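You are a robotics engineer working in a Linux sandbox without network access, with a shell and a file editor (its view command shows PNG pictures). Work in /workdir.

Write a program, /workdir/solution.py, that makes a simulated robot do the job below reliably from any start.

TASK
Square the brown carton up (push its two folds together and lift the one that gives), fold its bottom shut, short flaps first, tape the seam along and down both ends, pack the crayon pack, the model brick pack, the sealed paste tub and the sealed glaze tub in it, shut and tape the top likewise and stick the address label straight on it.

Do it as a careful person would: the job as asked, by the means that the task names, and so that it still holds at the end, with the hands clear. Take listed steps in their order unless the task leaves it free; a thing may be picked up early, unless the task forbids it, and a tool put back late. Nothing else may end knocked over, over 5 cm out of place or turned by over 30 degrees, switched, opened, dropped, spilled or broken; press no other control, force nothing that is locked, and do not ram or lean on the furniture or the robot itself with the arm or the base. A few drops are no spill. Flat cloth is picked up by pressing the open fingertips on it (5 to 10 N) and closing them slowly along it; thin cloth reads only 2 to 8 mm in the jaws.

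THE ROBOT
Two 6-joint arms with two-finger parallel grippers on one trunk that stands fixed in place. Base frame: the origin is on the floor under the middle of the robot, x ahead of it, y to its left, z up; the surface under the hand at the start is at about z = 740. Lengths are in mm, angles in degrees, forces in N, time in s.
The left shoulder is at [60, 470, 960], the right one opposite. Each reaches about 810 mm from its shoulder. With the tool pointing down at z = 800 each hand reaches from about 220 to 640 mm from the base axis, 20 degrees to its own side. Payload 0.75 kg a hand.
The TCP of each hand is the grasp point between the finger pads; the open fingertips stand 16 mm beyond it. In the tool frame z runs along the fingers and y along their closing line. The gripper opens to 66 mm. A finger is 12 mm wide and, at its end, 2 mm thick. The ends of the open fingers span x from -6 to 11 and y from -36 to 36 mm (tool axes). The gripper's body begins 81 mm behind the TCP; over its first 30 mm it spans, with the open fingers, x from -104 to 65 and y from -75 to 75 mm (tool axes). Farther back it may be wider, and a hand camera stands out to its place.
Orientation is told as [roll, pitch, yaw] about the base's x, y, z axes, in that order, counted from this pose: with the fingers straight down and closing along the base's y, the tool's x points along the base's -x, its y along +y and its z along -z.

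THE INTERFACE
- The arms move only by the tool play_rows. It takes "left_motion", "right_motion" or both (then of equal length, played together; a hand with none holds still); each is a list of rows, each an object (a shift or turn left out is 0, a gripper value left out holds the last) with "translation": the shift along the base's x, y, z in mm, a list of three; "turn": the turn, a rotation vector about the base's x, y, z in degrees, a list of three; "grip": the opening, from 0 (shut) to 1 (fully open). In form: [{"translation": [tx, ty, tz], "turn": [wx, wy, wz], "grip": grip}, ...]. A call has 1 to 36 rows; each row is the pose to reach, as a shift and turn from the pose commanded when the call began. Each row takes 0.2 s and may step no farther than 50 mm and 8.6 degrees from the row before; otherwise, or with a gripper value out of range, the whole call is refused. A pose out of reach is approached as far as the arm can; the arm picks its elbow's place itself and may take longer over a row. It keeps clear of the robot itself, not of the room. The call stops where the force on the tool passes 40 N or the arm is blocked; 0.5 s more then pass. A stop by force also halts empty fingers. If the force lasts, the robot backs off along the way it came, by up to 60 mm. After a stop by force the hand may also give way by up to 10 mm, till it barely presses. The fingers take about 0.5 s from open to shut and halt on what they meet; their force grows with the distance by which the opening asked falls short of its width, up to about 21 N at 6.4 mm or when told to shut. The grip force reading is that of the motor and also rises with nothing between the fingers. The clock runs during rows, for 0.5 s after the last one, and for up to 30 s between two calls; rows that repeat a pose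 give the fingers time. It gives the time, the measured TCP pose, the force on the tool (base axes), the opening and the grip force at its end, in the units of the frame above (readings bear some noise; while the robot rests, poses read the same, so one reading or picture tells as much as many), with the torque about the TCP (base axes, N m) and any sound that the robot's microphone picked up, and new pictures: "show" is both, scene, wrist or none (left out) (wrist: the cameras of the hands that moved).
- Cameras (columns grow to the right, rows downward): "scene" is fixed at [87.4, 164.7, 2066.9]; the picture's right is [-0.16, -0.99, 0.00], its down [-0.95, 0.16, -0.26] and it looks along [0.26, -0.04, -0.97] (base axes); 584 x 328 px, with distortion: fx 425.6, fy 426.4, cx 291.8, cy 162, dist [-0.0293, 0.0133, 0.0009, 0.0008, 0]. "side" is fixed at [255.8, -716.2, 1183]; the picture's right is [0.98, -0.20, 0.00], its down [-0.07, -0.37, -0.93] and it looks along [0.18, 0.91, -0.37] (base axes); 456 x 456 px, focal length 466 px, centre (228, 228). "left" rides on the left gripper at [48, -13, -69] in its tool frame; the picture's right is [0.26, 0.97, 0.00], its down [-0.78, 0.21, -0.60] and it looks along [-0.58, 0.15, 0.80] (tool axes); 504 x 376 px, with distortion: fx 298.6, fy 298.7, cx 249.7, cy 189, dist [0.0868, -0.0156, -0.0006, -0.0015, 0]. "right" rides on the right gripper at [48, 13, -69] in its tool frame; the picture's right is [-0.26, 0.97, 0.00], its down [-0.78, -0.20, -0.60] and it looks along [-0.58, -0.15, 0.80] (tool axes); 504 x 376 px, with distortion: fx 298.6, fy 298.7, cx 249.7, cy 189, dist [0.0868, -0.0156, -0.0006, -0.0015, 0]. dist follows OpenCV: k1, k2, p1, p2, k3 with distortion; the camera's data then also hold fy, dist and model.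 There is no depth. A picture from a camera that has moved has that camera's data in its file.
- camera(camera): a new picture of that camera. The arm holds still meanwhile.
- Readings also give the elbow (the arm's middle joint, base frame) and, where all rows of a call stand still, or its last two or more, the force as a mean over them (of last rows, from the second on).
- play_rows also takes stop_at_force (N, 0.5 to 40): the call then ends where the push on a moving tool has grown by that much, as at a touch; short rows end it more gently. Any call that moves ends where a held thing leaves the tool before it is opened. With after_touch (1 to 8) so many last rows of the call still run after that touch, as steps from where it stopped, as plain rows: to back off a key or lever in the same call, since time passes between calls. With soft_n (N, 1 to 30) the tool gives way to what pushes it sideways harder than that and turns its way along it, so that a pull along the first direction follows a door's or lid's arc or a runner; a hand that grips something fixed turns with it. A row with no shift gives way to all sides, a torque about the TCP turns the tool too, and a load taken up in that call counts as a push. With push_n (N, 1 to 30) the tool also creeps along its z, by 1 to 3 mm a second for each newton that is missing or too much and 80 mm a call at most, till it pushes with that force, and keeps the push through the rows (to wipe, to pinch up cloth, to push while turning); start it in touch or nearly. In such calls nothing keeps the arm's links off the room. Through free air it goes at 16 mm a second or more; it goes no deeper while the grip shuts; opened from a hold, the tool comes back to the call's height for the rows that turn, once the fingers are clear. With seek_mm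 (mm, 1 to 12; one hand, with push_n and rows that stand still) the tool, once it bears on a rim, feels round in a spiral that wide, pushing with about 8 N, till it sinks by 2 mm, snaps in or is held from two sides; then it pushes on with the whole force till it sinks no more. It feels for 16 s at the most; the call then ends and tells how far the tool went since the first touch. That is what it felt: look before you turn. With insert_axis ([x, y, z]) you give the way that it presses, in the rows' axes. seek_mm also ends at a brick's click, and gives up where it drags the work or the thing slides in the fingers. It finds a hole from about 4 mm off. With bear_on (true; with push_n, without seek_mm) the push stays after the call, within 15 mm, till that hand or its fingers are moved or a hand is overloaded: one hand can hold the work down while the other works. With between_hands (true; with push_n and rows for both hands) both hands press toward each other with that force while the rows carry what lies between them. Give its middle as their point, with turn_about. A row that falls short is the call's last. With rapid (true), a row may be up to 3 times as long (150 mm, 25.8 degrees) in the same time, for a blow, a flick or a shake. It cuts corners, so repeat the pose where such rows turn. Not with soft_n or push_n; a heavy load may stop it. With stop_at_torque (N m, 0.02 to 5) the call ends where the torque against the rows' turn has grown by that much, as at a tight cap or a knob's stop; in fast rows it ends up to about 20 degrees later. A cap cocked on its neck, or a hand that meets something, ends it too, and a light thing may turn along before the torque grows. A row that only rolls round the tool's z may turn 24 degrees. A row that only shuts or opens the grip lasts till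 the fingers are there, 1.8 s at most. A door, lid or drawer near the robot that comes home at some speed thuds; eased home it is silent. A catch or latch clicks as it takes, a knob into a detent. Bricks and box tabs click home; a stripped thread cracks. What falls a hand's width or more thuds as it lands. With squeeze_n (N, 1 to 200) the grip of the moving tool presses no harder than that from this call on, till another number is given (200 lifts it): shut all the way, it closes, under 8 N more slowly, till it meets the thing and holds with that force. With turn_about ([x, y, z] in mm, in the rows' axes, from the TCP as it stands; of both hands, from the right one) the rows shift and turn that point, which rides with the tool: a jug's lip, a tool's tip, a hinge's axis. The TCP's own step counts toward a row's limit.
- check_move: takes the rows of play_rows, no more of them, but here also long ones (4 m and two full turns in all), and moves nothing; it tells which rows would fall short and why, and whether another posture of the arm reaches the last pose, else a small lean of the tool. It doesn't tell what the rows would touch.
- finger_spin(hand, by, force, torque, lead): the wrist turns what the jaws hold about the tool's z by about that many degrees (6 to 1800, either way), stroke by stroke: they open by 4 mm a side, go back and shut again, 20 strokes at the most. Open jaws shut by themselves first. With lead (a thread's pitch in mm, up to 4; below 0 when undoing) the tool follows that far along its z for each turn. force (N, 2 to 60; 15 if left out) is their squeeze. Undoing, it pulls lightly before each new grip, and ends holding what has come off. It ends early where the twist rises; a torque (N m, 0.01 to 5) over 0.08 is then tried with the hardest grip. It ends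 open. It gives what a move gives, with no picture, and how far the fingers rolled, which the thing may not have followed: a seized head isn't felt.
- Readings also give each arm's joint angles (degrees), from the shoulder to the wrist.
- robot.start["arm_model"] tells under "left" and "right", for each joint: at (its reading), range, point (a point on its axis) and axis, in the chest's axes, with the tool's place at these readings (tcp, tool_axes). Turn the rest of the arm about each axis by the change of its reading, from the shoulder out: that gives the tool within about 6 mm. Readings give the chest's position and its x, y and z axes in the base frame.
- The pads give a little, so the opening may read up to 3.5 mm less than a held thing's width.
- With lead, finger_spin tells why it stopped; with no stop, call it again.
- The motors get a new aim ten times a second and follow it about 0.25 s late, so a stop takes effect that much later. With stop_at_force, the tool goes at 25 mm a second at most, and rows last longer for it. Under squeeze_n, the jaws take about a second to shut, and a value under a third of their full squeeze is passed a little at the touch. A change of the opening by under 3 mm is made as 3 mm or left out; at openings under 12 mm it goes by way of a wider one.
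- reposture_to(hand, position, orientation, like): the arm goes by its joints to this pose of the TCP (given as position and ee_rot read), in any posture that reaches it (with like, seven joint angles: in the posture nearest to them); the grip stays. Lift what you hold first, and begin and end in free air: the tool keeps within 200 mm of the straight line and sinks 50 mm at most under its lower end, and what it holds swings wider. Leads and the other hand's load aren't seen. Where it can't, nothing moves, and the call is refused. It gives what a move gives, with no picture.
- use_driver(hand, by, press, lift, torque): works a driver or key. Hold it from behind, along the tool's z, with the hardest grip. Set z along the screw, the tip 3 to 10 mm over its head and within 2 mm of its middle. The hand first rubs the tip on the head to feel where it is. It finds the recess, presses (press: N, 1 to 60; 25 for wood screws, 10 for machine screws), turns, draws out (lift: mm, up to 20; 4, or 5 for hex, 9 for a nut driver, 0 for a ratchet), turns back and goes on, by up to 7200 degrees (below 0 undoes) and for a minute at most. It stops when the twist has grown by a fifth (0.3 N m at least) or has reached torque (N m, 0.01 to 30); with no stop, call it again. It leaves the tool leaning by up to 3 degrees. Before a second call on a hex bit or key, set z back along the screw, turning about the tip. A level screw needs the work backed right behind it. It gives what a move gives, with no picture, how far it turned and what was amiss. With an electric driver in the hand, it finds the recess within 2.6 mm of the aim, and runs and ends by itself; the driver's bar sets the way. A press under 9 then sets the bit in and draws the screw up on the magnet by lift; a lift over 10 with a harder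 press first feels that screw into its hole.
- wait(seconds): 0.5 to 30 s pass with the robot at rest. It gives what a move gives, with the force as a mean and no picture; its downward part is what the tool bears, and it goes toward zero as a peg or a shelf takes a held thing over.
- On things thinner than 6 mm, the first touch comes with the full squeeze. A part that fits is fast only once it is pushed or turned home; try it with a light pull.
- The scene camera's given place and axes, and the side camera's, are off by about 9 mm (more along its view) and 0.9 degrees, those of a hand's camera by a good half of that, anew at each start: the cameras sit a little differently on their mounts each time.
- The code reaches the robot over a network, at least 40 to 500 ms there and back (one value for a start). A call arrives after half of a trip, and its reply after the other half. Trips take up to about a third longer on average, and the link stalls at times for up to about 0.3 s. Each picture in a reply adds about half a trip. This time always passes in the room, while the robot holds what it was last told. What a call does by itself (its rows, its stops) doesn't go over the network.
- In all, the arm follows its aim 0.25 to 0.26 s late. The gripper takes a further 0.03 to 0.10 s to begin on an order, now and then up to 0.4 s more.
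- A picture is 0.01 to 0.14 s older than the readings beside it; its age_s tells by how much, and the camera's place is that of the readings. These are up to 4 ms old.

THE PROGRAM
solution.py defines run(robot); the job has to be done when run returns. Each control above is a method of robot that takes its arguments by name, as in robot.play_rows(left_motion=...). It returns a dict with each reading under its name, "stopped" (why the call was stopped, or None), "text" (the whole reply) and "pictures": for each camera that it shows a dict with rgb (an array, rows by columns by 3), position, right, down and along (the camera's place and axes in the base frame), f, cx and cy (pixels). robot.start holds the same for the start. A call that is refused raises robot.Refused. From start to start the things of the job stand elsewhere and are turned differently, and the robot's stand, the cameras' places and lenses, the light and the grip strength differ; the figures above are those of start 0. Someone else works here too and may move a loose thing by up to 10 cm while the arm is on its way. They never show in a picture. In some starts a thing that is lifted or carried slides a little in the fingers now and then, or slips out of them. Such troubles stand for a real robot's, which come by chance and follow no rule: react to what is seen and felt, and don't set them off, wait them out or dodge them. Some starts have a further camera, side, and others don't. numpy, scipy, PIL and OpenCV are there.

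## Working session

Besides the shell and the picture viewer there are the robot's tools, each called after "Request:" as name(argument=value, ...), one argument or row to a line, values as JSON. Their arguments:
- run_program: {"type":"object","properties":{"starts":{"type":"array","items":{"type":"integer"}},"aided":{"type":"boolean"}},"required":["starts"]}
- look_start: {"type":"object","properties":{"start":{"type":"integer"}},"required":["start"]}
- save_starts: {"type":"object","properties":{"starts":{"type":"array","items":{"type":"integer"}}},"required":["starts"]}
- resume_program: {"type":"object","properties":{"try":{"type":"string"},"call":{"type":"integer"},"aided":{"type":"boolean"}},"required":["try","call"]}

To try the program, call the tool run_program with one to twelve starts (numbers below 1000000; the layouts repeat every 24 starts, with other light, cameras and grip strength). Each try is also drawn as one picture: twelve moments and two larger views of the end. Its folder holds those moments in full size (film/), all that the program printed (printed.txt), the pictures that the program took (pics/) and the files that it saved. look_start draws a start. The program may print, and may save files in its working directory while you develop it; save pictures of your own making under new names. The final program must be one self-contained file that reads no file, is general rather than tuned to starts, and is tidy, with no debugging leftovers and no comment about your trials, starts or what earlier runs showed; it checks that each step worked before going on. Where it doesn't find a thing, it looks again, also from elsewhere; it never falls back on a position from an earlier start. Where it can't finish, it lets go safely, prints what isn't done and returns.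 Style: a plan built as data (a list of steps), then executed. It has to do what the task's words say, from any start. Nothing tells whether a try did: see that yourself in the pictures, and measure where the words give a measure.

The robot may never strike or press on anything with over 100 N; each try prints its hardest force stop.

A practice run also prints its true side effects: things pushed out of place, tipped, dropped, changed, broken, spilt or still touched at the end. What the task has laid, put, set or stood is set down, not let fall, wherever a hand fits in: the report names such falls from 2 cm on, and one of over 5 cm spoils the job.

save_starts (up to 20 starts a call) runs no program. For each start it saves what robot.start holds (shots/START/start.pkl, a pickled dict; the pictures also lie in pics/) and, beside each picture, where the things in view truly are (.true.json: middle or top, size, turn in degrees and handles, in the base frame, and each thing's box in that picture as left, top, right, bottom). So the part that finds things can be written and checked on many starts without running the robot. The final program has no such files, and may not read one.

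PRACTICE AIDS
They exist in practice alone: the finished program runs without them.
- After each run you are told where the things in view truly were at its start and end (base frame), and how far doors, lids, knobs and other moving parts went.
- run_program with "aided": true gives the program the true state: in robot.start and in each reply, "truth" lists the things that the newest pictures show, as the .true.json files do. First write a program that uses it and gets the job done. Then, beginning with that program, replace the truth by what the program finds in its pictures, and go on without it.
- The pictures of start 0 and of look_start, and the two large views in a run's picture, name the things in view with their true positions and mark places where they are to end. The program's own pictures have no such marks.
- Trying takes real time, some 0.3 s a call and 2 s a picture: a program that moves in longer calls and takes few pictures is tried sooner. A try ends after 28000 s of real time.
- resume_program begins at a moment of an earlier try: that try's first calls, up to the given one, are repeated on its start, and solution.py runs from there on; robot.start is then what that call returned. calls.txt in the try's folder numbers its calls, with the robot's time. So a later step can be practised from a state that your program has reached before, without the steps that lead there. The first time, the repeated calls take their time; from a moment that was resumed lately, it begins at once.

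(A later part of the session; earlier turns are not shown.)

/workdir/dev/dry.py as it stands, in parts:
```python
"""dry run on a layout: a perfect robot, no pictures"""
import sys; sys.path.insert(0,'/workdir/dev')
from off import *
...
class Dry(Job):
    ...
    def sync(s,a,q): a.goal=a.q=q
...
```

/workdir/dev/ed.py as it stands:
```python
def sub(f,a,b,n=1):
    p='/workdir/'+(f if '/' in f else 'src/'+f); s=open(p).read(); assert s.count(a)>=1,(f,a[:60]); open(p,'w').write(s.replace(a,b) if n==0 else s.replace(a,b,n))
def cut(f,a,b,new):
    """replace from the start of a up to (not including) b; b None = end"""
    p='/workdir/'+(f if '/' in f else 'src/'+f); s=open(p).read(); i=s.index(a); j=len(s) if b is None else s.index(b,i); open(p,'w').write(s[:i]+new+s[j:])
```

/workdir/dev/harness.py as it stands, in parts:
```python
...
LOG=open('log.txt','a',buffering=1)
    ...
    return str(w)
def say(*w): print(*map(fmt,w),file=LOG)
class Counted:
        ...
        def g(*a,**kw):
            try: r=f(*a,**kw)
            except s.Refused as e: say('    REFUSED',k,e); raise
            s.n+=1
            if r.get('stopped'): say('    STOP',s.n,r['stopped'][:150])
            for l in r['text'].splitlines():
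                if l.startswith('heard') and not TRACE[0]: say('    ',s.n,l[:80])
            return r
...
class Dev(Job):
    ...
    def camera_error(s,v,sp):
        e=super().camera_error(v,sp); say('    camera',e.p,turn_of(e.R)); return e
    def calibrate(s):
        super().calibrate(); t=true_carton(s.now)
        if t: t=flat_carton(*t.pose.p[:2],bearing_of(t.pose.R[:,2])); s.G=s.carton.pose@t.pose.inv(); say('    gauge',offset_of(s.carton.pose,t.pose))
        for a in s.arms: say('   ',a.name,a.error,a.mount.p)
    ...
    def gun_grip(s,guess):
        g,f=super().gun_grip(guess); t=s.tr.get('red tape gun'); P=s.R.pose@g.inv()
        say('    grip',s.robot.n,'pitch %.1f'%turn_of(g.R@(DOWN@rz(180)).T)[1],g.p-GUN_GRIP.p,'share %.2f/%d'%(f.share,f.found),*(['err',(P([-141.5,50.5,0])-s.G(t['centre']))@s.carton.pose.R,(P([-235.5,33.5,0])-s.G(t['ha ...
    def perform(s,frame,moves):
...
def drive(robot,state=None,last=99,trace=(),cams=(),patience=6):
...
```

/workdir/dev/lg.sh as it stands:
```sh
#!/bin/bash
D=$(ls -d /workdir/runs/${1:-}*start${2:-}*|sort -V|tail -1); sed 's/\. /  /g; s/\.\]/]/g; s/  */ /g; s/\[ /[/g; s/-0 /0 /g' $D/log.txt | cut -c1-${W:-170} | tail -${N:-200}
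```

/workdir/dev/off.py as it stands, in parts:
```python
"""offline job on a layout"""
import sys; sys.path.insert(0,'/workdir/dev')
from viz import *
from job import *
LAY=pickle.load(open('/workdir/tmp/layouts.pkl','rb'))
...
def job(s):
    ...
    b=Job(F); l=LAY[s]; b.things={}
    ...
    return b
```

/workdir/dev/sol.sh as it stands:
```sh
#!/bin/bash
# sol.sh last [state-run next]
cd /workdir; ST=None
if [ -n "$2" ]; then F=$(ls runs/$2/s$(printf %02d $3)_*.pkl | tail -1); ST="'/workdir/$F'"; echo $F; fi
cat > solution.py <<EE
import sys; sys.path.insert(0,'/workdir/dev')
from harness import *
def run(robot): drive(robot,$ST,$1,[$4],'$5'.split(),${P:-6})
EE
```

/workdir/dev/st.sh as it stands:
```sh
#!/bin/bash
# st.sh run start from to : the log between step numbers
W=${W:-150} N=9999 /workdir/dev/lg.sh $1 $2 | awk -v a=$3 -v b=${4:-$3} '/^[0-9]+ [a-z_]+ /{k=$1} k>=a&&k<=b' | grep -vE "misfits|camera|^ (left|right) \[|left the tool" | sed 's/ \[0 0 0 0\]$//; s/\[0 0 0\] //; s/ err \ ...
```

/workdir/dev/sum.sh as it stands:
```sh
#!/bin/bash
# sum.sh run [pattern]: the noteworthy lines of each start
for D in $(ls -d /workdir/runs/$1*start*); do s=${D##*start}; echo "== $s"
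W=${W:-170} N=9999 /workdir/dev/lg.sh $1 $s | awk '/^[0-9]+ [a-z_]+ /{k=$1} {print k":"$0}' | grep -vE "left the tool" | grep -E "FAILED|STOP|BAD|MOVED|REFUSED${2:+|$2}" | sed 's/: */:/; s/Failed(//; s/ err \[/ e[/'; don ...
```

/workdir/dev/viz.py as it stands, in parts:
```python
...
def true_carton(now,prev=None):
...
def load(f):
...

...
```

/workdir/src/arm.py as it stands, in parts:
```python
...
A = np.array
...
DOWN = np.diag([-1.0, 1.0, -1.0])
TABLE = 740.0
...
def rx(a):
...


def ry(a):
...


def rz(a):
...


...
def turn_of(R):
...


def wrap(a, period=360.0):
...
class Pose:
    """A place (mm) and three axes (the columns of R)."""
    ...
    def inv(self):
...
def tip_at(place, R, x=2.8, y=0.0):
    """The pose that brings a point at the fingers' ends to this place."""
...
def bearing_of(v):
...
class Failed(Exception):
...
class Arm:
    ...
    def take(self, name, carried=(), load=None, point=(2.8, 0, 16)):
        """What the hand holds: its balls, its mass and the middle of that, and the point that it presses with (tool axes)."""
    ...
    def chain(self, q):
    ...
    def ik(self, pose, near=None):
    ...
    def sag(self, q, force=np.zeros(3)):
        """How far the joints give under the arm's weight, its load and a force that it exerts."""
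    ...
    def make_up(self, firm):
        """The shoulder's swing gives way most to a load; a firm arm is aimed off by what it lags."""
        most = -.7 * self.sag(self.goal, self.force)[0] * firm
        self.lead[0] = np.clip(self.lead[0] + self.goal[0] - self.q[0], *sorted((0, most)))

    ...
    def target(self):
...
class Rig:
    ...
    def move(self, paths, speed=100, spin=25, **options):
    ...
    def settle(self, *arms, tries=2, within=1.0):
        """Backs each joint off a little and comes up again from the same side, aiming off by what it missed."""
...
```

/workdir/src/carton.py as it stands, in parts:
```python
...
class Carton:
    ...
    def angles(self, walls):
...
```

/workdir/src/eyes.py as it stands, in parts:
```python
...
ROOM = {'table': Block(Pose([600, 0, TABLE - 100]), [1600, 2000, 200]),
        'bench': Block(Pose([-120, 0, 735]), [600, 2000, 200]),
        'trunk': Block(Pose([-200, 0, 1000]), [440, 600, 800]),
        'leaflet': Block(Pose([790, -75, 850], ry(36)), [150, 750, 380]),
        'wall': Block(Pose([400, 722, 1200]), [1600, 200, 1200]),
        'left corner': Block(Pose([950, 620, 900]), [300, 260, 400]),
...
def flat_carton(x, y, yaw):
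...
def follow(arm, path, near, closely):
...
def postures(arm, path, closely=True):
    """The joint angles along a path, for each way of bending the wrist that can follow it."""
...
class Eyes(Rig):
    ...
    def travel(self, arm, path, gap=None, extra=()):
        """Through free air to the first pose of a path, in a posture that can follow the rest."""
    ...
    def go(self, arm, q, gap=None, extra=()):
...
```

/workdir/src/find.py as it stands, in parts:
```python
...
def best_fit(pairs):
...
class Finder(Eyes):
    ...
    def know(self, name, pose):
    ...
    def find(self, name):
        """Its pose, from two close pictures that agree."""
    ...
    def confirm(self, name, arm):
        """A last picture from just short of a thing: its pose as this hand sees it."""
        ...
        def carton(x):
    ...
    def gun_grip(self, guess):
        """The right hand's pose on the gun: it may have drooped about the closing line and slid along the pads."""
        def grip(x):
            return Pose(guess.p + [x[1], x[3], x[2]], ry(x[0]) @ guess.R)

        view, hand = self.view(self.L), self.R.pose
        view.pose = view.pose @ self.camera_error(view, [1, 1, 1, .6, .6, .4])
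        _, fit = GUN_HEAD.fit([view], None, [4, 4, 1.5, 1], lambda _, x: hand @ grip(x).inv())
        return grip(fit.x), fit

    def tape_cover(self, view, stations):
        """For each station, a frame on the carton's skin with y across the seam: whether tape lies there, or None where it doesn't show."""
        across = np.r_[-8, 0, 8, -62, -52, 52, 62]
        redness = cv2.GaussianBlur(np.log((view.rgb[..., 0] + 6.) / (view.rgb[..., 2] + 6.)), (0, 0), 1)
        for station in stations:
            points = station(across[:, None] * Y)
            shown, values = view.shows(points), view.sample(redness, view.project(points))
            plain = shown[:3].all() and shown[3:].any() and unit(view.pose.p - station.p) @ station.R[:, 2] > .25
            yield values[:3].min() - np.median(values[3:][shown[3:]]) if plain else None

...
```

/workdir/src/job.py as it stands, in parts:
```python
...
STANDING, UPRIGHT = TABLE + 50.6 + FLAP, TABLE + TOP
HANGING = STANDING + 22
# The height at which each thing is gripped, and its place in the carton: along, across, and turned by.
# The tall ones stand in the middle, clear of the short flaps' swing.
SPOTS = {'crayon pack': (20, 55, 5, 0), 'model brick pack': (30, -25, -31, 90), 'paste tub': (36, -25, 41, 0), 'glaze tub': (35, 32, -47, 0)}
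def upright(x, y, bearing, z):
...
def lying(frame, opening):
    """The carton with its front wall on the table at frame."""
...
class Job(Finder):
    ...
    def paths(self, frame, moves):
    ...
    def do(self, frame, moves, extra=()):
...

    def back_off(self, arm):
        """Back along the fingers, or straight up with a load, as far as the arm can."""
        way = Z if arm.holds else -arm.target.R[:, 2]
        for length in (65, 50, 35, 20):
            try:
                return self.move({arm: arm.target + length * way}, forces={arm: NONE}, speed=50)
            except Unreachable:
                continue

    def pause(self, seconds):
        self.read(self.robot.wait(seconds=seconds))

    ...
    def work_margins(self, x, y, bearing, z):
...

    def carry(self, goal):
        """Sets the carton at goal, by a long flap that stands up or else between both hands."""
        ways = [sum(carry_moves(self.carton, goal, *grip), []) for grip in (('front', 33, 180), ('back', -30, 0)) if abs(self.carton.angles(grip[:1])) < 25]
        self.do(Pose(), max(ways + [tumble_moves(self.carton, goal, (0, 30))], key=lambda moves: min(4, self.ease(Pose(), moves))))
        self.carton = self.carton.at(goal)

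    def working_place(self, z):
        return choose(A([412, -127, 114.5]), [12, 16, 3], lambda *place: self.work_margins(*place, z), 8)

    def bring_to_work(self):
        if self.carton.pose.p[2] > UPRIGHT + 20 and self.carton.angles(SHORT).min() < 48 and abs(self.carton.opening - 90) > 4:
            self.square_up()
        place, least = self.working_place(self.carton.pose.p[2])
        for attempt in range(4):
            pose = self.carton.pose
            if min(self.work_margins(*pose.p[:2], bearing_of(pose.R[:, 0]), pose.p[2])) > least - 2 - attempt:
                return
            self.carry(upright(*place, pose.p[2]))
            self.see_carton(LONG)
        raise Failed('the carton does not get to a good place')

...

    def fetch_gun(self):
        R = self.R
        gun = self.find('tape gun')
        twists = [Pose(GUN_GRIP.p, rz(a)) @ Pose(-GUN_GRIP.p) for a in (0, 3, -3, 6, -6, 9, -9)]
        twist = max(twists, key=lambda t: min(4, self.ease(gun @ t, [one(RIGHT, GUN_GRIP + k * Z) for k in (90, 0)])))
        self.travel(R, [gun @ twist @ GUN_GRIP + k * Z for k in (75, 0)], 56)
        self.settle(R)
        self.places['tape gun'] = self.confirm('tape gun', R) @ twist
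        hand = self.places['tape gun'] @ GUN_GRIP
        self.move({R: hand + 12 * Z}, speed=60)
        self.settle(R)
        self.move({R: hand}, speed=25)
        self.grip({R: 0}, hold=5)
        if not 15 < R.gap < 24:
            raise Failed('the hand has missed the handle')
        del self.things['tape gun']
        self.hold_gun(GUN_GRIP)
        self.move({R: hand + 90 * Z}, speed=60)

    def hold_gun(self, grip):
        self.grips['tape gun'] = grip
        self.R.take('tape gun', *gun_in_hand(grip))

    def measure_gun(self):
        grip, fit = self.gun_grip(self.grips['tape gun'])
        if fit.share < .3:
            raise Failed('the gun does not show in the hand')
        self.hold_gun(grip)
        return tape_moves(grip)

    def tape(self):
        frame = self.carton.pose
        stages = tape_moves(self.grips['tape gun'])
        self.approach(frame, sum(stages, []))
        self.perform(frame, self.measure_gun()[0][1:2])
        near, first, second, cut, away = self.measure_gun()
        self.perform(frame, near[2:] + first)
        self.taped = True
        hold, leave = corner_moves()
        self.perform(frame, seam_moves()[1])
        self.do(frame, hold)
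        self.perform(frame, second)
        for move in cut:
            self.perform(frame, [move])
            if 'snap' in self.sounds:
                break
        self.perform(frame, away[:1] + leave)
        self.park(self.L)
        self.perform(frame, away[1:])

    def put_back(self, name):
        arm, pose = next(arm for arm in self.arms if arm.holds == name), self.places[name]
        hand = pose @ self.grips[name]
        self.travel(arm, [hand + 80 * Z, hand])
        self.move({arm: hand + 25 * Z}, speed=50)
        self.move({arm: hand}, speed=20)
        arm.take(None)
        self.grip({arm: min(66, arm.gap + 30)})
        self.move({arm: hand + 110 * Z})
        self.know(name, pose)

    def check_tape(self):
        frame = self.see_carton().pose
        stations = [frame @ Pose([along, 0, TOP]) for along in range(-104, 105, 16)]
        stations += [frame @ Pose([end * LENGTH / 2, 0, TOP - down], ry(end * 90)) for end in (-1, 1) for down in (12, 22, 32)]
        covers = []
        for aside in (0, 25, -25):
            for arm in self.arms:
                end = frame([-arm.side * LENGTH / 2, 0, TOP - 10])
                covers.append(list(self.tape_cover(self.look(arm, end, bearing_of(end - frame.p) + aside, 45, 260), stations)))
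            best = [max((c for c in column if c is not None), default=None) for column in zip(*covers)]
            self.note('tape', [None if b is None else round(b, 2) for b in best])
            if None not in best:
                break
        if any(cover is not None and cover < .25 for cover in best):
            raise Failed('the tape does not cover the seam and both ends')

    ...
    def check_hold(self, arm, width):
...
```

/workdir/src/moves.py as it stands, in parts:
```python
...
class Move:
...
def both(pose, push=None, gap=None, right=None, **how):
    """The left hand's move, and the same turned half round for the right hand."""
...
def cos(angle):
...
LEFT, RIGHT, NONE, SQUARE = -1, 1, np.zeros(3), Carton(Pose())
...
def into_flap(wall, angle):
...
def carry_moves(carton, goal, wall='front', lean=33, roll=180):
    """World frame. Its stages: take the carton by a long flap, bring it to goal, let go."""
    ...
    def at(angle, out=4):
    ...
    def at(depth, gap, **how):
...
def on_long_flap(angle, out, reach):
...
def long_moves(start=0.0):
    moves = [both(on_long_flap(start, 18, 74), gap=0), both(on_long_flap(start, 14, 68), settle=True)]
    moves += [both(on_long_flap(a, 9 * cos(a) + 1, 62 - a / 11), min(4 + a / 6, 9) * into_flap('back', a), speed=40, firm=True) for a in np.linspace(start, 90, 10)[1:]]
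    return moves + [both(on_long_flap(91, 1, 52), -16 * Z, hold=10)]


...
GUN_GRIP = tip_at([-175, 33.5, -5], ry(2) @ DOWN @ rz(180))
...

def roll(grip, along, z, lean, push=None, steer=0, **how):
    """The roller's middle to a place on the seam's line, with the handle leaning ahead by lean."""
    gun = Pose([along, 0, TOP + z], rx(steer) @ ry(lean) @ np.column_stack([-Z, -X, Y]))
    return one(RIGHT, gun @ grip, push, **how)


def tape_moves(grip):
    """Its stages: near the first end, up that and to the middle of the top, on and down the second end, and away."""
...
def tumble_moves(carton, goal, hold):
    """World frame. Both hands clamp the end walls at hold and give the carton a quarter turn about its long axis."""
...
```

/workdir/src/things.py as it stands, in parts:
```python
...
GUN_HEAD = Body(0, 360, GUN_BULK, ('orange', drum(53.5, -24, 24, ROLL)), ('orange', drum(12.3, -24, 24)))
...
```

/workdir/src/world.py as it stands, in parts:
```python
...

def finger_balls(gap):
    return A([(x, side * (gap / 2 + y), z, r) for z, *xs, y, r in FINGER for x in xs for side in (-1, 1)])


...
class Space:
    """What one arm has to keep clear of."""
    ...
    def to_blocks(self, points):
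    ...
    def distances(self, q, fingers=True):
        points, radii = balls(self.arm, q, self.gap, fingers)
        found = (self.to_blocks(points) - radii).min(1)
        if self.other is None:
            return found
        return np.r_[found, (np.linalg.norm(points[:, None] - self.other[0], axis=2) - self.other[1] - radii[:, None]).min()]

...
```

```bash
cd /workdir && cat > /tmp/e.py <<'E'
import sys; sys.path.insert(0,'/workdir/dev')
from ed import *
sub('arm.py','''        most = -.7 * self.sag(self.goal, self.force)[0] * firm
        self.lead[0] = np.clip(self.lead[0] + self.goal[0] - self.q[0], *sorted((0, most)))''','''        most = .9 * abs(self.sag(self.goal, self.force)[0]) * firm
        self.lead[0] = np.clip(self.lead[0] + self.goal[0] - self.q[0], -most, most)''')
sub('arm.py','is aimed off by what it lags','is aimed off by what it misses')
sub('moves.py','''    moves += [both(on_long_flap(a, 9 * cos(a) + 1, 62 - a / 11), min(4 + a / 6, 9) * into_flap('back', a), speed=40, firm=True) for a in np.linspace(start, 90, 10)[1:]]''',
'''    moves += [both(on_long_flap(a, 9 * cos(a) + 1, 62 - a / 11), min(3 + k, 7) * into_flap('back', a), speed=40, firm=True)
              for k, a in enumerate(np.linspace(start, 90, 11)[1:])]''')
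sub('moves.py','''def roll(grip, along''','''def tipping(gun, grip):
    """Held level, the gun would swing down between the fingers; so it is rolled onto its edge, head on the table, and then lifted."""
    edge, swing = Pose([0, -12, -29]), min(0, -4 - bearing_of(gun.R[:, 0]))
    path = [gun @ edge @ Pose(R=rz(swing * u) @ ry(8 * u) @ rx(56 * u)) @ edge.inv() @ grip for u in np.linspace(0, 1, 29)]
    return path + [path[-1] + 80 * Z]


def roll(grip, along''')
sub('world.py','''        found = (self.to_blocks(points) - radii).min(1)
''','''        found = (self.to_blocks(points) - radii).min(1)
        if self.arm.holds == 'tape gun':
            found = np.r_[(STEEPEST - abs(self.arm.chain(q)[0].R[2, 2])) * 200, found]
''')
sub('world.py','''

def finger_balls''','''STEEPEST = .7  # the sine of the fingers' slope beyond which the tape gun may swing round between them


def finger_balls''')
cut('job.py','    def fetch_gun(self):','    def hold_gun','''    def gun_path(self, grip):
        """From where the hand is on the lying gun till that is lifted, as far as the wrist can follow."""
        return [pose for pose in tipping(self.places['tape gun'], grip) if -172 < self.R.ik(pose, WRIST_UP)[3] < -90]

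    def fetch_gun(self):
        def hand(height):
            return Pose((self.places['tape gun'] @ GUN_GRIP).p + height * Z, self.gun_path(GUN_GRIP)[0].R)

        R = self.R
        self.find('tape gun')
        self.go(R, R.ik(hand(75), WRIST_UP), 56)
        self.settle(R)
        self.places['tape gun'] = self.confirm('tape gun', R)
        self.move({R: hand(12)}, speed=60)
        self.settle(R)
        self.move({R: hand(0)}, speed=25)
        self.grip({R: 0}, hold=5)
        if not 15 < R.gap < 27:
            raise Failed('the hand has missed the handle')
        del self.things['tape gun']
        self.hold_gun(GUN_GRIP)
        self.move({R: self.gun_path(GUN_GRIP)}, speed=60)
        self.check_hold(R, 21)

''')
cut('job.py','    def measure_gun(self):','    def tape(self):','''    def measure_gun(self):
        grip, fit = self.gun_grip(self.grips['tape gun'])
        if fit.share < .3:
            raise Failed('the gun does not show in the hand')
        self.hold_gun(grip)
        stages = tape_moves(grip)
        if not postures(self.R, self.paths(self.carton.pose, sum(stages, []))[self.R][0], False):
            raise Failed('the gun has turned too far in the hand')
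        return stages

''')
cut('job.py','    def put_back(self, name):','    def check_tape','''    def put_back(self, name):
        arm, pose = next(arm for arm in self.arms if arm.holds == name), self.places[name]
        path = self.gun_path(self.grips[name])[::-1] if name == 'tape gun' else [pose @ self.grips[name] + z * Z for z in (80, 25, 0)]
        self.travel(arm, path)
        self.move({arm: path[1:]}, speed=30)
        arm.take(None)
        self.grip({arm: min(66, arm.gap + 30)})
        self.move({arm: arm.target + 100 * Z})
        self.know(name, pose)

''')
sub('job.py',"HANGING = STANDING + 22\n","HANGING = STANDING + 22\nWRIST_UP = A([0, 0, 0, -150, -50, 0])\n")
cut('find.py',"        def grip(x):\n            return Pose(guess.p","    def tape_cover",'''        def grip(x):
            return Pose(guess.p + [x[1], x[3], x[2]], ry(droop + x[0]) @ rx(x[4]) @ guess.R)

        view, hand, found = self.view(self.L), self.R.pose, []
        view.pose = view.pose @ self.camera_error(view, [1, 1, 1, .6, .6, .4])
        for droop in (0, -8, 8, -16, -24, -32, -40):
            _, fit = GUN_HEAD.fit([view], None, [4, 4, 2.5, 1, 1], lambda _, x: hand @ grip(x).inv())
            found.append((grip(fit.x), fit))
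            if fit.share > .6:
                break
        return best_fit(found)

''')
cut('job.py',"    def back_off(self, arm):","    def pause",'''    def back_off(self, arm):
        """Back along the fingers, or straight up from pressing or with a load, as far as the arm can."""
        way = Z if arm.holds or arm.force[2] < -5 else -arm.target.R[:, 2]
        self.move({arm: arm.target}, forces={arm: NONE})
        for length in (65, 50, 35, 20):
            try:
                return self.move({arm: arm.target + length * way}, speed=50)
            except Unreachable:
                continue

''')
cut('job.py',"    def carry(self, goal):","    def working_place",'''    def carry(self, goal):
        """Sets the carton at goal, by a long flap that stands up or else between both hands; tells whether there was room to."""
        ways = [sum(carry_moves(self.carton, goal, *grip), []) for grip in (('front', 33, 180), ('back', -30, 0)) if abs(self.carton.angles(grip[:1])) < 25]
        ways = [(min(4, self.ease(Pose(), moves)), moves) for moves in ways + [tumble_moves(self.carton, goal, (0, 30))]]
        ease, moves = max(ways, key=lambda way: way[0])
        if ease > 2:
            self.do(Pose(), moves)
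            self.carton = self.carton.at(goal)
        return ease > 2

''')
sub('job.py','''            if min(self.work_margins(*pose.p[:2], bearing_of(pose.R[:, 0]), pose.p[2])) > least - 2 - attempt:
                return
            self.carry(upright(*place, pose.p[2]))
''','''            margin = min(self.work_margins(*pose.p[:2], bearing_of(pose.R[:, 0]), pose.p[2]))
            if margin > min(least - 2, 4) - attempt or not self.carry(upright(*place, pose.p[2])) and margin > 0:
                return
''')
sub('dev/harness.py','''t=true_carton(s.now)
        if t: t=flat_carton(*t.pose.p[:2],bearing_of(t.pose.R[:,2])); s.G''','''t=s.tr.get('brown carton')
        if t: t=lying(Pose([*t['centre'][:2],TABLE],rz(wrap(t['yaw']+90,180))),2); s.G''')
sub('dev/harness.py',"def say(*w): print(*map(fmt,w),file=LOG)","def say(*w): print(re.sub(r'np.float64\\(([^)]*)\\)',r'\\1',' '.join(map(fmt,w))),file=LOG)")
sub('dev/harness.py',"g.p-GUN_GRIP.p,","'roll %.1f'%turn_of(g.R@(DOWN@rz(180)).T)[0],g.p-GUN_GRIP.p,")
E
python3 /tmp/e.py; cat dev/dry.py | head -60; cat dev/dryall.sh
```

```text
"""dry run on a layout: a perfect robot, no pictures"""
import sys; sys.path.insert(0,'/workdir/dev')
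from off import *
import off,plan,traceback
class Rb:
    class Refused(Exception): pass
    def wait(s,**k): pass
class Dry(Job):
    def play(s,tracks,grips=None,hold=0,forces=None,**k):
        for a,t in tracks.items():
            a.goal=a.q=t[-1]
            if forces and a in forces: a.force=forces[a]
            if grips and a in grips: a.gap=max(grips[a],s.width) if grips[a]==0 else grips[a]
        for a,t in tracks.items():
            sp=Space(a,s.obstacles(),balls(s.other(a),s.other(a).goal,s.other(a).gap)); d=sp.distances(t[-1],False); 
            if d.min()<s.worst[0]: s.worst=(d.min(),a.name[0]+str([f.lineno for f in traceback.extract_stack() if f.filename.endswith('job.py')][0]),(list(ROOM)+[n for n,b in s.things.items() for _ in b]+['arm'])[d.argmin()])
        s.calls+=1; s.sounds=''
    def sync(s,a,q): a.goal=a.q=q
    def pause(s,t): pass
    def view(s,a): pass
    def overview(s): pass
    def calibrate(s): pass
    def note(s,*a): pass
    def tape_cover(s,v,st): return [1]*len(st)
    def survey(s): s.push_leaflet_back()
    def find(s,n):
        P=s.places[n]; s.look(s.nearer(P.p),P(THINGS[n].middle),rise=50,distance=280); s.width={'tape gun':19,'label':0}.get(n,THINGS[n].size[1]-2); return P
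    def confirm(s,n,a): return s.places[n]
    def see_carton(s,*a,**k): s.carton_views(0); s.width=0; return s.carton
    def fit_carton(s,v,g,*a):
        class F: found=g.opening; shown=0; share=1
        return g,F
    def see_in_carton(s,n): s.look(s.L,s.carton.pose.p,rise=88,distance=300); return Pose([*SPOTS[n][1:3],FLOOR+THINGS[n].size[2]/2],rz(SPOTS[n][3]))
    def check_hold(s,*a): pass
    def check_label(s): pass
    def label_slip(s,v):
        class F: share=1
        return Pose(),F
    def gun_grip(s,g):
        class F: share=1
        return g,F
off.Job=Dry
if __name__=='__main__':
  import job as J,traceback
  ch=J.choose
  def choose(*a,**k):
    r=ch(*a,**k); notes.append('%s %.0f'%(r[0].round(),r[1])); return r
  J.choose=choose
  for s in map(int,sys.argv[1:]):
    b=off.job(s); b.robot=Rb(); b.calls=0; b.width=0; t0=time.time(); notes=[]
    if any(n not in b.places for n in THINGS): print(s,'incomplete'); continue
    for name,*args in [st for _,steps in plan.PLAN for st in steps]:
        b.worst=(99,); 
        try: getattr(b,name)(*args)
        except Exception as e: notes.append('FAILED %s %r %s'%(name,e,['%s:%d'%(f.name,f.lineno) for f in traceback.extract_tb(e.__traceback__)[1:]])); break
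        if b.worst[0]<4 and not(b.worst[2]=='table' and name in('pack','put_gun_back')): notes.append('%s:%.0f %s %s'%(name,b.worst[0],b.worst[1],b.worst[2]))
    print(s,'%.0fs %d'%(time.time()-t0,b.calls),' | '.join(dict.fromkeys(notes)),flush=True)
#!/bin/bash
cd /workdir; L=(${@:-$(seq 0 23)}); H=$(( (${#L[@]}+1)/2 ))
OMP_NUM_THREADS=1 python3 dev/dry.py ${L[@]:0:$H} > tmp/dry_a.txt 2>&1 & OMP_NUM_THREADS=1 python3 dev/dry.py ${L[@]:$H} > tmp/dry_b.txt 2>&1; wait
cat tmp/dry_a.txt tmp/dry_b.txt | sed 's/\. /  /g; s/\.\]/]/g; s/  */ /g; s/\[ /[/g; s/ | put_back:-[0-9] r[0-9]* table//; s/ | stand_long_flaps:-3 l[0-9]* arm//; s/^\([0-9]*\) [0-9]*s [0-9]*/\1/' | cut -c1-330
```

```bash
cd /workdir && python3 - <<'E'
import sys; sys.path.insert(0,'/workdir/dev')
from ed import *
sub('find.py',"return Pose(guess.p + [x[1], x[3], x[2]], ry(droop + x[0]) @ rx(x[4]) @ guess.R)","return tip_at(guess([2.8, 0, 16]) + x[[1, 3, 2]], ry(droop + x[0]) @ rx(x[4]) @ guess.R)")
sub('dev/dry.py',"(list(ROOM)+","(['tilt']*(a.holds=='tape gun')+list(ROOM)+")
sub('dev/dry.py',"def sync(s,a,q)","def sync(s,a,q,f=None)")
E
time dev/dryall.sh
```

```text
Still running in the background as job /tmp/bash_jobs.1000/0d9d06a4a485 (pid 13122).
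```

```bash
cat /tmp/bash_jobs.1000/0d9d06a4a485/stdout /tmp/bash_jobs.1000/0d9d06a4a485/stderr | cut -c1-260
```

```text
0 [481 16 -2] 6 | [481 21 -1] 6 | [420 -54] 10 | [408 -124 113] 8 | put_back:-59 r369 tilt | [354 8 95] 6 | [421 -124 113] 6
1 [484 -14 -2] 8 | [485 -9 -1] 8 | [420 -54] 10 | [415 -127 113] 8 | put_back:-59 r369 tilt | [363 -2 95] 6 | [418 -129 112] 6
2 [495 -46 -1] 10 | [494 -45 -1] 10 | [420 -54] 10 | [415 -127 113] 8 | put_back:-58 r369 tilt | [365 -0 94] 6 | [418 -129 112] 6
3 [500 -33 0] 10 | [420 -54] 10 | [415 -127 113] 8 | put_back:-58 r369 tilt | [345 -6 96] 9 | [418 -129 112] 6
4 [489 -49 -1] 10 | [420 -54] 10 | [415 -127 113] 8 | put_back:-58 r369 tilt | [345 -6 96] 8 | [418 -129 112] 6
5 [478 -34 4] 1 | [482 -17 0] 7 | [487 -14 -1] 9 | [420 -54] 10 | [415 -127 113] 8 | put_back:-59 r369 tilt | [365 -2 95] 5 | [418 -129 112] 6 | peel_label:3 l501 bench
6 [488 -32 1] 10 | [488 -32 0] 10 | [420 -54] 10 | [415 -127 113] 8 | put_back:-58 r369 tilt | [365 -0 94] 6 | [418 -129 112] 6
7 [486 4 1] 9 | [487 1 -0] 9 | [420 -54] 10 | [415 -127 113] 8 | put_back:-59 r369 tilt | [365 -0 94] 6 | [418 -129 112] 6
8 [490 -22 -2] 10 | [490 -19 -1] 10 | [420 -54] 10 | [415 -127 113] 8 | put_back:-59 r369 tilt | [363 -2 95] 5 | [418 -129 112] 6
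9 [486 -9 7] 8 | [485 -9 5] 7 | [420 -54] 10 | [415 -127 113] 8 | put_back:-58 r369 tilt | [363 -8 97] 2 | [418 -129 112] 6
10 [492 -5 -2] 9 | [496 -1 -2] 9 | [420 -54] 10 | [415 -127 113] 8 | put_back:-59 r369 tilt | [350 -6 95] 3 | turn_over:3 l411 paste tub | [418 -129 112] 6
11 [486 -33 1] 9 | [487 -36 -0] 9 | [420 -54] 10 | [415 -127 113] 8 | put_back:-58 r369 tilt | [365 -2 95] 5 | [418 -129 112] 6
12 [484 -9 -2] 6 | [488 -4 -5] 8 | [420 -54] 10 | [415 -127 113] 8 | put_back:-59 r369 tilt | [365 -0 94] 6 | [418 -129 112] 6
13 [486 -30 1] 9 | [487 -33 -0] 9 | [420 -54] 10 | [415 -127 113] 8 | put_back:-59 r369 tilt | [350 -6 95] 7 | [418 -129 112] 6 | peel_label:2 l501 bench
14 [486 -32 0] 8 | [486 -29 -0] 9 | [420 -54] 10 | [415 -127 113] 8 | put_back:-59 r369 tilt | [350 -6 95] 7 | [418 -129 112] 6
15 [487 -42 -0] 10 | [487 -43 -0] 10 | [420 -54] 10 | [415 -127 113] 8 | put_back:-58 r369 tilt | [363 -2 95] 6 | [418 -129 112] 6
16 [486 34 1] 9 | [487 32 -0] 9 | [420 -54] 10 | [411 -118 113] 8 | put_back:-59 r369 tilt | [371 -3 95] 2 | turn_over:0 r411 tape gun | [414 -126 111] 4
17 [486 -15 1] 9 | [487 -18 -0] 9 | [420 -54] 10 | [415 -127 113] 8 | put_back:-59 r369 tilt | [366 -1 90] 5 | [418 -129 112] 6
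18 [486 -29 1] 9 | [487 -31 -0] 9 | [420 -54] 10 | [415 -127 113] 8 | put_back:-59 r369 tilt | [345 -6 96] 9 | [418 -129 112] 6
19 [484 -48 -2] 7 | [483 -43 -3] 8 | [420 -54] 10 | [415 -127 113] 8 | put_back:-59 r369 tilt | [345 -6 96] 9 | [418 -129 112] 6
20 [488 -44 -0] 10 | [488 -45 -0] 10 | [420 -54] 10 | [415 -127 113] 8 | put_back:-58 r369 tilt | [365 -2 95] 5 | [418 -129 112] 6
21 [486 -34 0] 9 | [489 -30 -0] 10 | [420 -54] 10 | [415 -127 113] 8 | put_back:-59 r369 tilt | [363 -2 95] 6 | [418 -129 112] 6
22 [486 -15 1] 9 | [487 -18 -0] 9 | [420 -54] 10 | [415 -127 113] 8 | put_back:-59 r369 tilt | [363 -2 95] 6 | [418 -129 112] 6
23 [486 -15 1] 9 | [487 -18 -0] 9 | [420 -54] 10 | [415 -127 113] 8 | put_back:-59 r369 tilt | [363 -2 95] 6 | [418 -129 112] 6

real	11m27.310s
user	21m12.754s
sys	0m0.478s
```

```bash
cd /workdir
cat > solution.py <<'E'
import sys; sys.path.insert(0,'/workdir/dev')
from harness import *
def run(robot): drive(robot,'/workdir/runs/096_start106/s11_342.pkl',99,[26],[],2)
E
python3 - <<'E'
import sys; sys.path.insert(0,'/workdir/dev')
from harness import *
f='/workdir/runs/096_start106/s11_342.pkl'; b=pickle.load(open(f,'rb')); b.G=Pose(); pickle.dump(b,open(f,'wb'))
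E
```

```text
(no output)
```

Request:
resume_program(
  try="096_start106",
  call=342,
  aided=true,
)

```text
start 106: the program ran to its end; ended at 1464 s after 337 calls; force stops 0; side effects: none; picture: runs/099_start106/film.png
truly, at the start (base frame, mm): brown carton middle [499.0, -20.0, 742.0], turned -82.0 degrees; crayon pack middle [422.0, 173.0, 758.0], turned 0.0 degrees; brown carton inside top [454.0, -26.0, 818.0], turned -82.0 degrees; model brick pack middle [512.0, 263.0, 765.0], turned 0.0 degrees; sealed paste tub middle [402.0, 263.0, 768.0], turned 0.0 degrees; sealed glaze tub middle [530.0, 173.0, 767.0], turned 0.0 degrees; address label middle [624.0, 297.0, 815.0], turned -92.0 degrees; brown carton front bottom flap middle [411.0, -32.0, 742.0], turned to 0.0 degrees (shut 90.0, open 0.0); brown carton left bottom flap middle [410.0, 3.0, 748.0], turned to 0.0 degrees (shut 90.0, open 0.0); brown carton back bottom flap middle [431.0, -181.0, 751.0], turned to 0.0 degrees (shut 90.0, open 0.0); order parts board middle [462.0, 218.0, 744.0], turned 0.0 degrees; brown carton left wall middle [494.0, 15.0, 748.0], turned to 2.0 degrees (shut 90.0, open 0.0); brown carton right bottom flap middle [440.0, -215.0, 744.0], turned to -0.0 degrees (shut 90.0, open 0.0); brown carton back wall middle [519.0, -168.0, 751.0], turned to 178.0 degrees (shut 90.0, open 0.0); brown carton left top flap middle [578.0, 27.0, 748.0], turned to 0.0 degrees (shut 90.0, open 0.0); brown carton front top flap middle [587.0, -8.0, 742.0], turned to 0.0 degrees (shut 90.0, open 0.0)
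truly, at the end (base frame, mm): brown carton middle [253.0, 24.0, 866.0], turned -45.0 degrees; crayon pack middle [423.0, 176.0, 758.0], turned -2.0 degrees; brown carton inside top [306.0, 79.0, 911.0], turned -45.0 degrees; model brick pack middle [512.0, 263.0, 765.0], turned -1.0 degrees; sealed paste tub middle [402.0, 264.0, 768.0], turned 0.0 degrees; sealed glaze tub middle [529.0, 173.0, 767.0], turned -1.0 degrees; address label middle [624.0, 297.0, 815.0], turned -92.0 degrees; brown carton front bottom flap middle [273.0, 46.0, 940.0], turned to 53.2 degrees (shut 90.0, open 0.0); brown carton back bottom flap middle [334.0, 117.0, 941.0], turned to 51.3 degrees (shut 90.0, open 0.0); brown carton right bottom flap middle [356.0, 28.0, 910.0], turned to 96.6 degrees (shut 90.0, open 0.0); brown carton left bottom flap middle [253.0, 134.0, 910.0], turned to 93.9 degrees (shut 90.0, open 0.0); brown carton right wall middle [384.0, 3.0, 868.0], turned to 92.4 degrees (shut 90.0, open 0.0); brown carton back wall middle [356.0, 138.0, 867.0], turned to 87.6 degrees (shut 90.0, open 0.0); brown carton left wall middle [225.0, 160.0, 865.0], turned to 92.4 degrees (shut 90.0, open 0.0); brown carton front top flap middle [254.0, 24.0, 777.0], turned to 0.1 degrees (shut 90.0, open 0.0); brown carton right top flap middle [385.0, 3.0, 783.0], turned to 0.5 degrees (shut 90.0, open 0.0)
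truly, parts that move: brown carton front bottom flap turns from 90 (shut) to 0 (open) degrees: 0 at the start, 0 to 90.7 on the way, 53.2 at the end; brown carton left bottom flap turns from 90 (shut) to 0 (open) degrees: 0 at the start, 0 to 100.4 on the way, 93.9 at the end; brown carton back bottom flap turns from 90 (shut) to 0 (open) degrees: 0 at the start, 0 to 90.7 on the way, 51.3 at the end; brown carton left wall turns from 90 (shut) to 0 (open) degrees: 2 at the start, 2 to 92.4 on the way, 92.4 at the end; brown carton right bottom flap turns from 90 (shut) to 0 (open) degrees: -0 at the start, -0 to 105.9 on the way, 96.6 at the end; brown carton back wall turns from 90 (shut) to 0 (open) degrees: 178 at the start, 87.6 to 178 on the way, 87.6 at the end; brown carton left top flap turns from 90 (shut) to 0 (open) degrees: 0 at the start, -0.2 to 0.9 on the way, 0.8 at the end; brown carton front top flap turns from 90 (shut) to 0 (open) degrees: 0 at the start, -4.5 to 3.5 on the way, 0.1 at the end
check_tape: the carton does not show as expected
check_tape: the carton does not show as expected
```

```bash
cd /workdir && W=200 dev/sum.sh 099 "grip|tape \[|label|in carton"; dev/st.sh 099 106 26 26 | grep -v OFF | sed -n 2,12p | sed -E 's/ g0//g; s/ c \[[^]]*\]( \[[^]]*\])? [0-9]+ \[[0-9]+ [0-9]+/ [/'
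```

```text
== 106
12:grip 362 pitch -0.3 roll 2.1 [-0.4 -2 2 ] share 0.52/41 e[-4.7 -1.2 -1.6] [-6.3 -1 -2 ]
12:grip 365 pitch -1.5 roll 2.3 [2.4 -4 0.3] share 0.55/51 e[-7.5 0.5 -2.6] [-8.6 2 -2.7]
14:carton 0450l [415 -21 867] 77 open 93 [90 90 90 90] share 0.39/358 BAD e[4.9 -2.7 -0.3 0.1 0 0 ] 0 [94 97 44 53]
14:carton 0457l [415 -20 867] 76 open 92 [90 90 90 90] share 0.40/444 BAD e[4.8 -1.5 -0.8 0.2 0 -0.1] 0 [94 97 44 53]
14:FAILED @461 'the carton does not show as expected') check_tape:376 see_carton:137
12:grip 558 pitch -1.5 roll 0.4 [0.6 -1.1 -3.2] share 0.44/32 e[-6.2 4.1 -0.6] [-8 5.1 -1 ]
12:grip 562 pitch -1.3 roll 2.5 [1.9 -3.2 0 ] share 0.52/42 e[-8.1 0.2 -1.4] [-9.9 1.4 -2.5]
14:carton 0632l [389 -1 867] 134 open 89 [90 90 90 90] share 0.08/71 BAD e[84.8 -82.3 -1.6 0.1 0.1 0.8] 2 [94 97 53 51]
14:carton 0641l [383 -90 867] 97 open 91 [90 90 90 90] share 0.09/68 BAD e[78.2 -170.6 -38.8 0.1 0.3 0.8] 3 [94 97 53 51]
14:carton 0648l [405 -14 867] 136 open 92 [90 90 90 90] share 0.10/92 BAD e[100.5 -95.5 1.1 0.1 0.1 0.8] 4 [94 97 53 51]
14:FAILED @652 'the carton does not show as expected') check_tape:376 see_carton:137
14:carton 0660l [433 -119 867] 137 open 93 [90 90 90 90] share 0.08/74 BAD e[127.9 -199.8 2 0.1 0 0.9] 5 [94 97 53 51]
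14:carton 0667l [384 -87 867] 97 open 90 [90 90 90 90] share 0.10/77 BAD e[78.9 -168.5 -38.8 0.1 0.3 0.8] 2 [94 97 53 51]
14:carton 0674l [392 -1 867] 137 open 92 [90 90 90 90] share 0.10/101 BAD e[87.6 -82.3 1.4 0.1 0.1 0.8] 4 [94 97 53 51]
14:FAILED @678 'the carton does not show as expected') recover:554 see_carton:137
```

```bash
cd /workdir && P=0 dev/sol.sh 12 099_start106 12 12 left; ls runs/099_start106/s12*; sed -i 's/s12_[0-9]*/s12_355/' solution.py; cat solution.py
```

```text
runs/099_start106/s12_555.pkl
runs/099_start106/s12_359.pkl
runs/099_start106/s12_555.pkl
import sys; sys.path.insert(0,'/workdir/dev')
from harness import *
def run(robot): drive(robot,'/workdir/runs/099_start106/s12_355.pkl',12,[12],'left'.split(),0)
```

```bash
cd /workdir && sed -i 's/s12_355/s12_359/' solution.py; tail -3 runs/099_start106/calls.txt; sed -n 355,361p runs/099_start106/calls.txt
```

```text
677 1457.8 s camera
678 1458.1 s camera
679 1464.0 s camera
355 740.0 s camera
356 742.6 s play_rows
357 744.2 s play_rows
358 746.8 s play_rows
359 754.3 s play_rows
360 761.3 s play_rows
361 762.2 s reposture_to
```

Request:
resume_program(
  try="099_start106",
  call=359,
  aided=true,
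)

```text
start 106: the program ran to its end; ended at 940 s after 160 calls; force stops 0; side effects: tape gun is still touched; picture: runs/100_start106/film.png
truly, at the start (base frame, mm): brown carton middle [499.0, -20.0, 742.0], turned -82.0 degrees; crayon pack middle [422.0, 173.0, 758.0], turned 0.0 degrees; brown carton inside top [454.0, -26.0, 818.0], turned -82.0 degrees; model brick pack middle [512.0, 263.0, 765.0], turned 0.0 degrees; sealed paste tub middle [402.0, 263.0, 768.0], turned 0.0 degrees; sealed glaze tub middle [530.0, 173.0, 767.0], turned 0.0 degrees; address label middle [624.0, 297.0, 815.0], turned -92.0 degrees; brown carton front bottom flap middle [411.0, -32.0, 742.0], turned to 0.0 degrees (shut 90.0, open 0.0); brown carton left bottom flap middle [410.0, 3.0, 748.0], turned to 0.0 degrees (shut 90.0, open 0.0); brown carton back bottom flap middle [431.0, -181.0, 751.0], turned to 0.0 degrees (shut 90.0, open 0.0); order parts board middle [462.0, 218.0, 744.0], turned 0.0 degrees; brown carton left wall middle [494.0, 15.0, 748.0], turned to 2.0 degrees (shut 90.0, open 0.0); brown carton right bottom flap middle [440.0, -215.0, 744.0], turned to -0.0 degrees (shut 90.0, open 0.0); brown carton back wall middle [519.0, -168.0, 751.0], turned to 178.0 degrees (shut 90.0, open 0.0); brown carton left top flap middle [578.0, 27.0, 748.0], turned to 0.0 degrees (shut 90.0, open 0.0); brown carton front top flap middle [587.0, -8.0, 742.0], turned to 0.0 degrees (shut 90.0, open 0.0)
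truly, at the end (base frame, mm): brown carton middle [310.0, -44.0, 866.0], turned -77.0 degrees; crayon pack middle [422.0, 174.0, 758.0], turned -1.0 degrees; brown carton inside top [384.0, -27.0, 911.0], turned -77.0 degrees; model brick pack middle [512.0, 263.0, 765.0], turned 0.0 degrees; sealed paste tub middle [402.0, 263.0, 768.0], turned 0.0 degrees; sealed glaze tub middle [530.0, 173.0, 767.0], turned 0.0 degrees; address label middle [624.0, 297.0, 815.0], turned -92.0 degrees; red tape gun middle [425.0, -169.0, 1130.0], turned -178.0 degrees; brown carton right bottom flap middle [404.0, -102.0, 908.0], turned to 97.3 degrees (shut 90.0, open 0.0); brown carton back bottom flap middle [424.0, -24.0, 917.0], turned to 90.4 degrees (shut 90.0, open 0.0); brown carton front bottom flap middle [347.0, -36.0, 917.0], turned to 89.9 degrees (shut 90.0, open 0.0); brown carton right wall middle [411.0, -139.0, 866.0], turned to 87.4 degrees (shut 90.0, open 0.0); brown carton left bottom flap middle [367.0, 41.0, 911.0], turned to 94.1 degrees (shut 90.0, open 0.0); brown carton back wall middle [461.0, -16.0, 866.0], turned to 92.6 degrees (shut 90.0, open 0.0); brown carton left wall middle [360.0, 79.0, 866.0], turned to 87.4 degrees (shut 90.0, open 0.0); brown carton right top flap middle [411.0, -139.0, 782.0], turned to 0.6 degrees (shut 90.0, open 0.0)
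truly, parts that move: brown carton front bottom flap turns from 90 (shut) to 0 (open) degrees: 0 at the start, 0 to 89.9 on the way, 89.9 at the end; brown carton left bottom flap turns from 90 (shut) to 0 (open) degrees: 0 at the start, 0 to 94.2 on the way, 94.1 at the end; brown carton back bottom flap turns from 90 (shut) to 0 (open) degrees: 0 at the start, 0 to 90.5 on the way, 90.4 at the end; brown carton left wall turns from 90 (shut) to 0 (open) degrees: 2 at the start, 2 to 87.4 on the way, 87.4 at the end; brown carton right bottom flap turns from 90 (shut) to 0 (open) degrees: -0 at the start, -0 to 97.4 on the way, 97.3 at the end; brown carton back wall turns from 90 (shut) to 0 (open) degrees: 178 at the start, 92.6 to 178 on the way, 92.6 at the end; brown carton left top flap turns from 90 (shut) to 0 (open) degrees: 0 at the start, -0.2 to 0 on the way, -0.1 at the end; brown carton front top flap turns from 90 (shut) to 0 (open) degrees: 0 at the start, 0 to 0.4 on the way, 0.3 at the end
```

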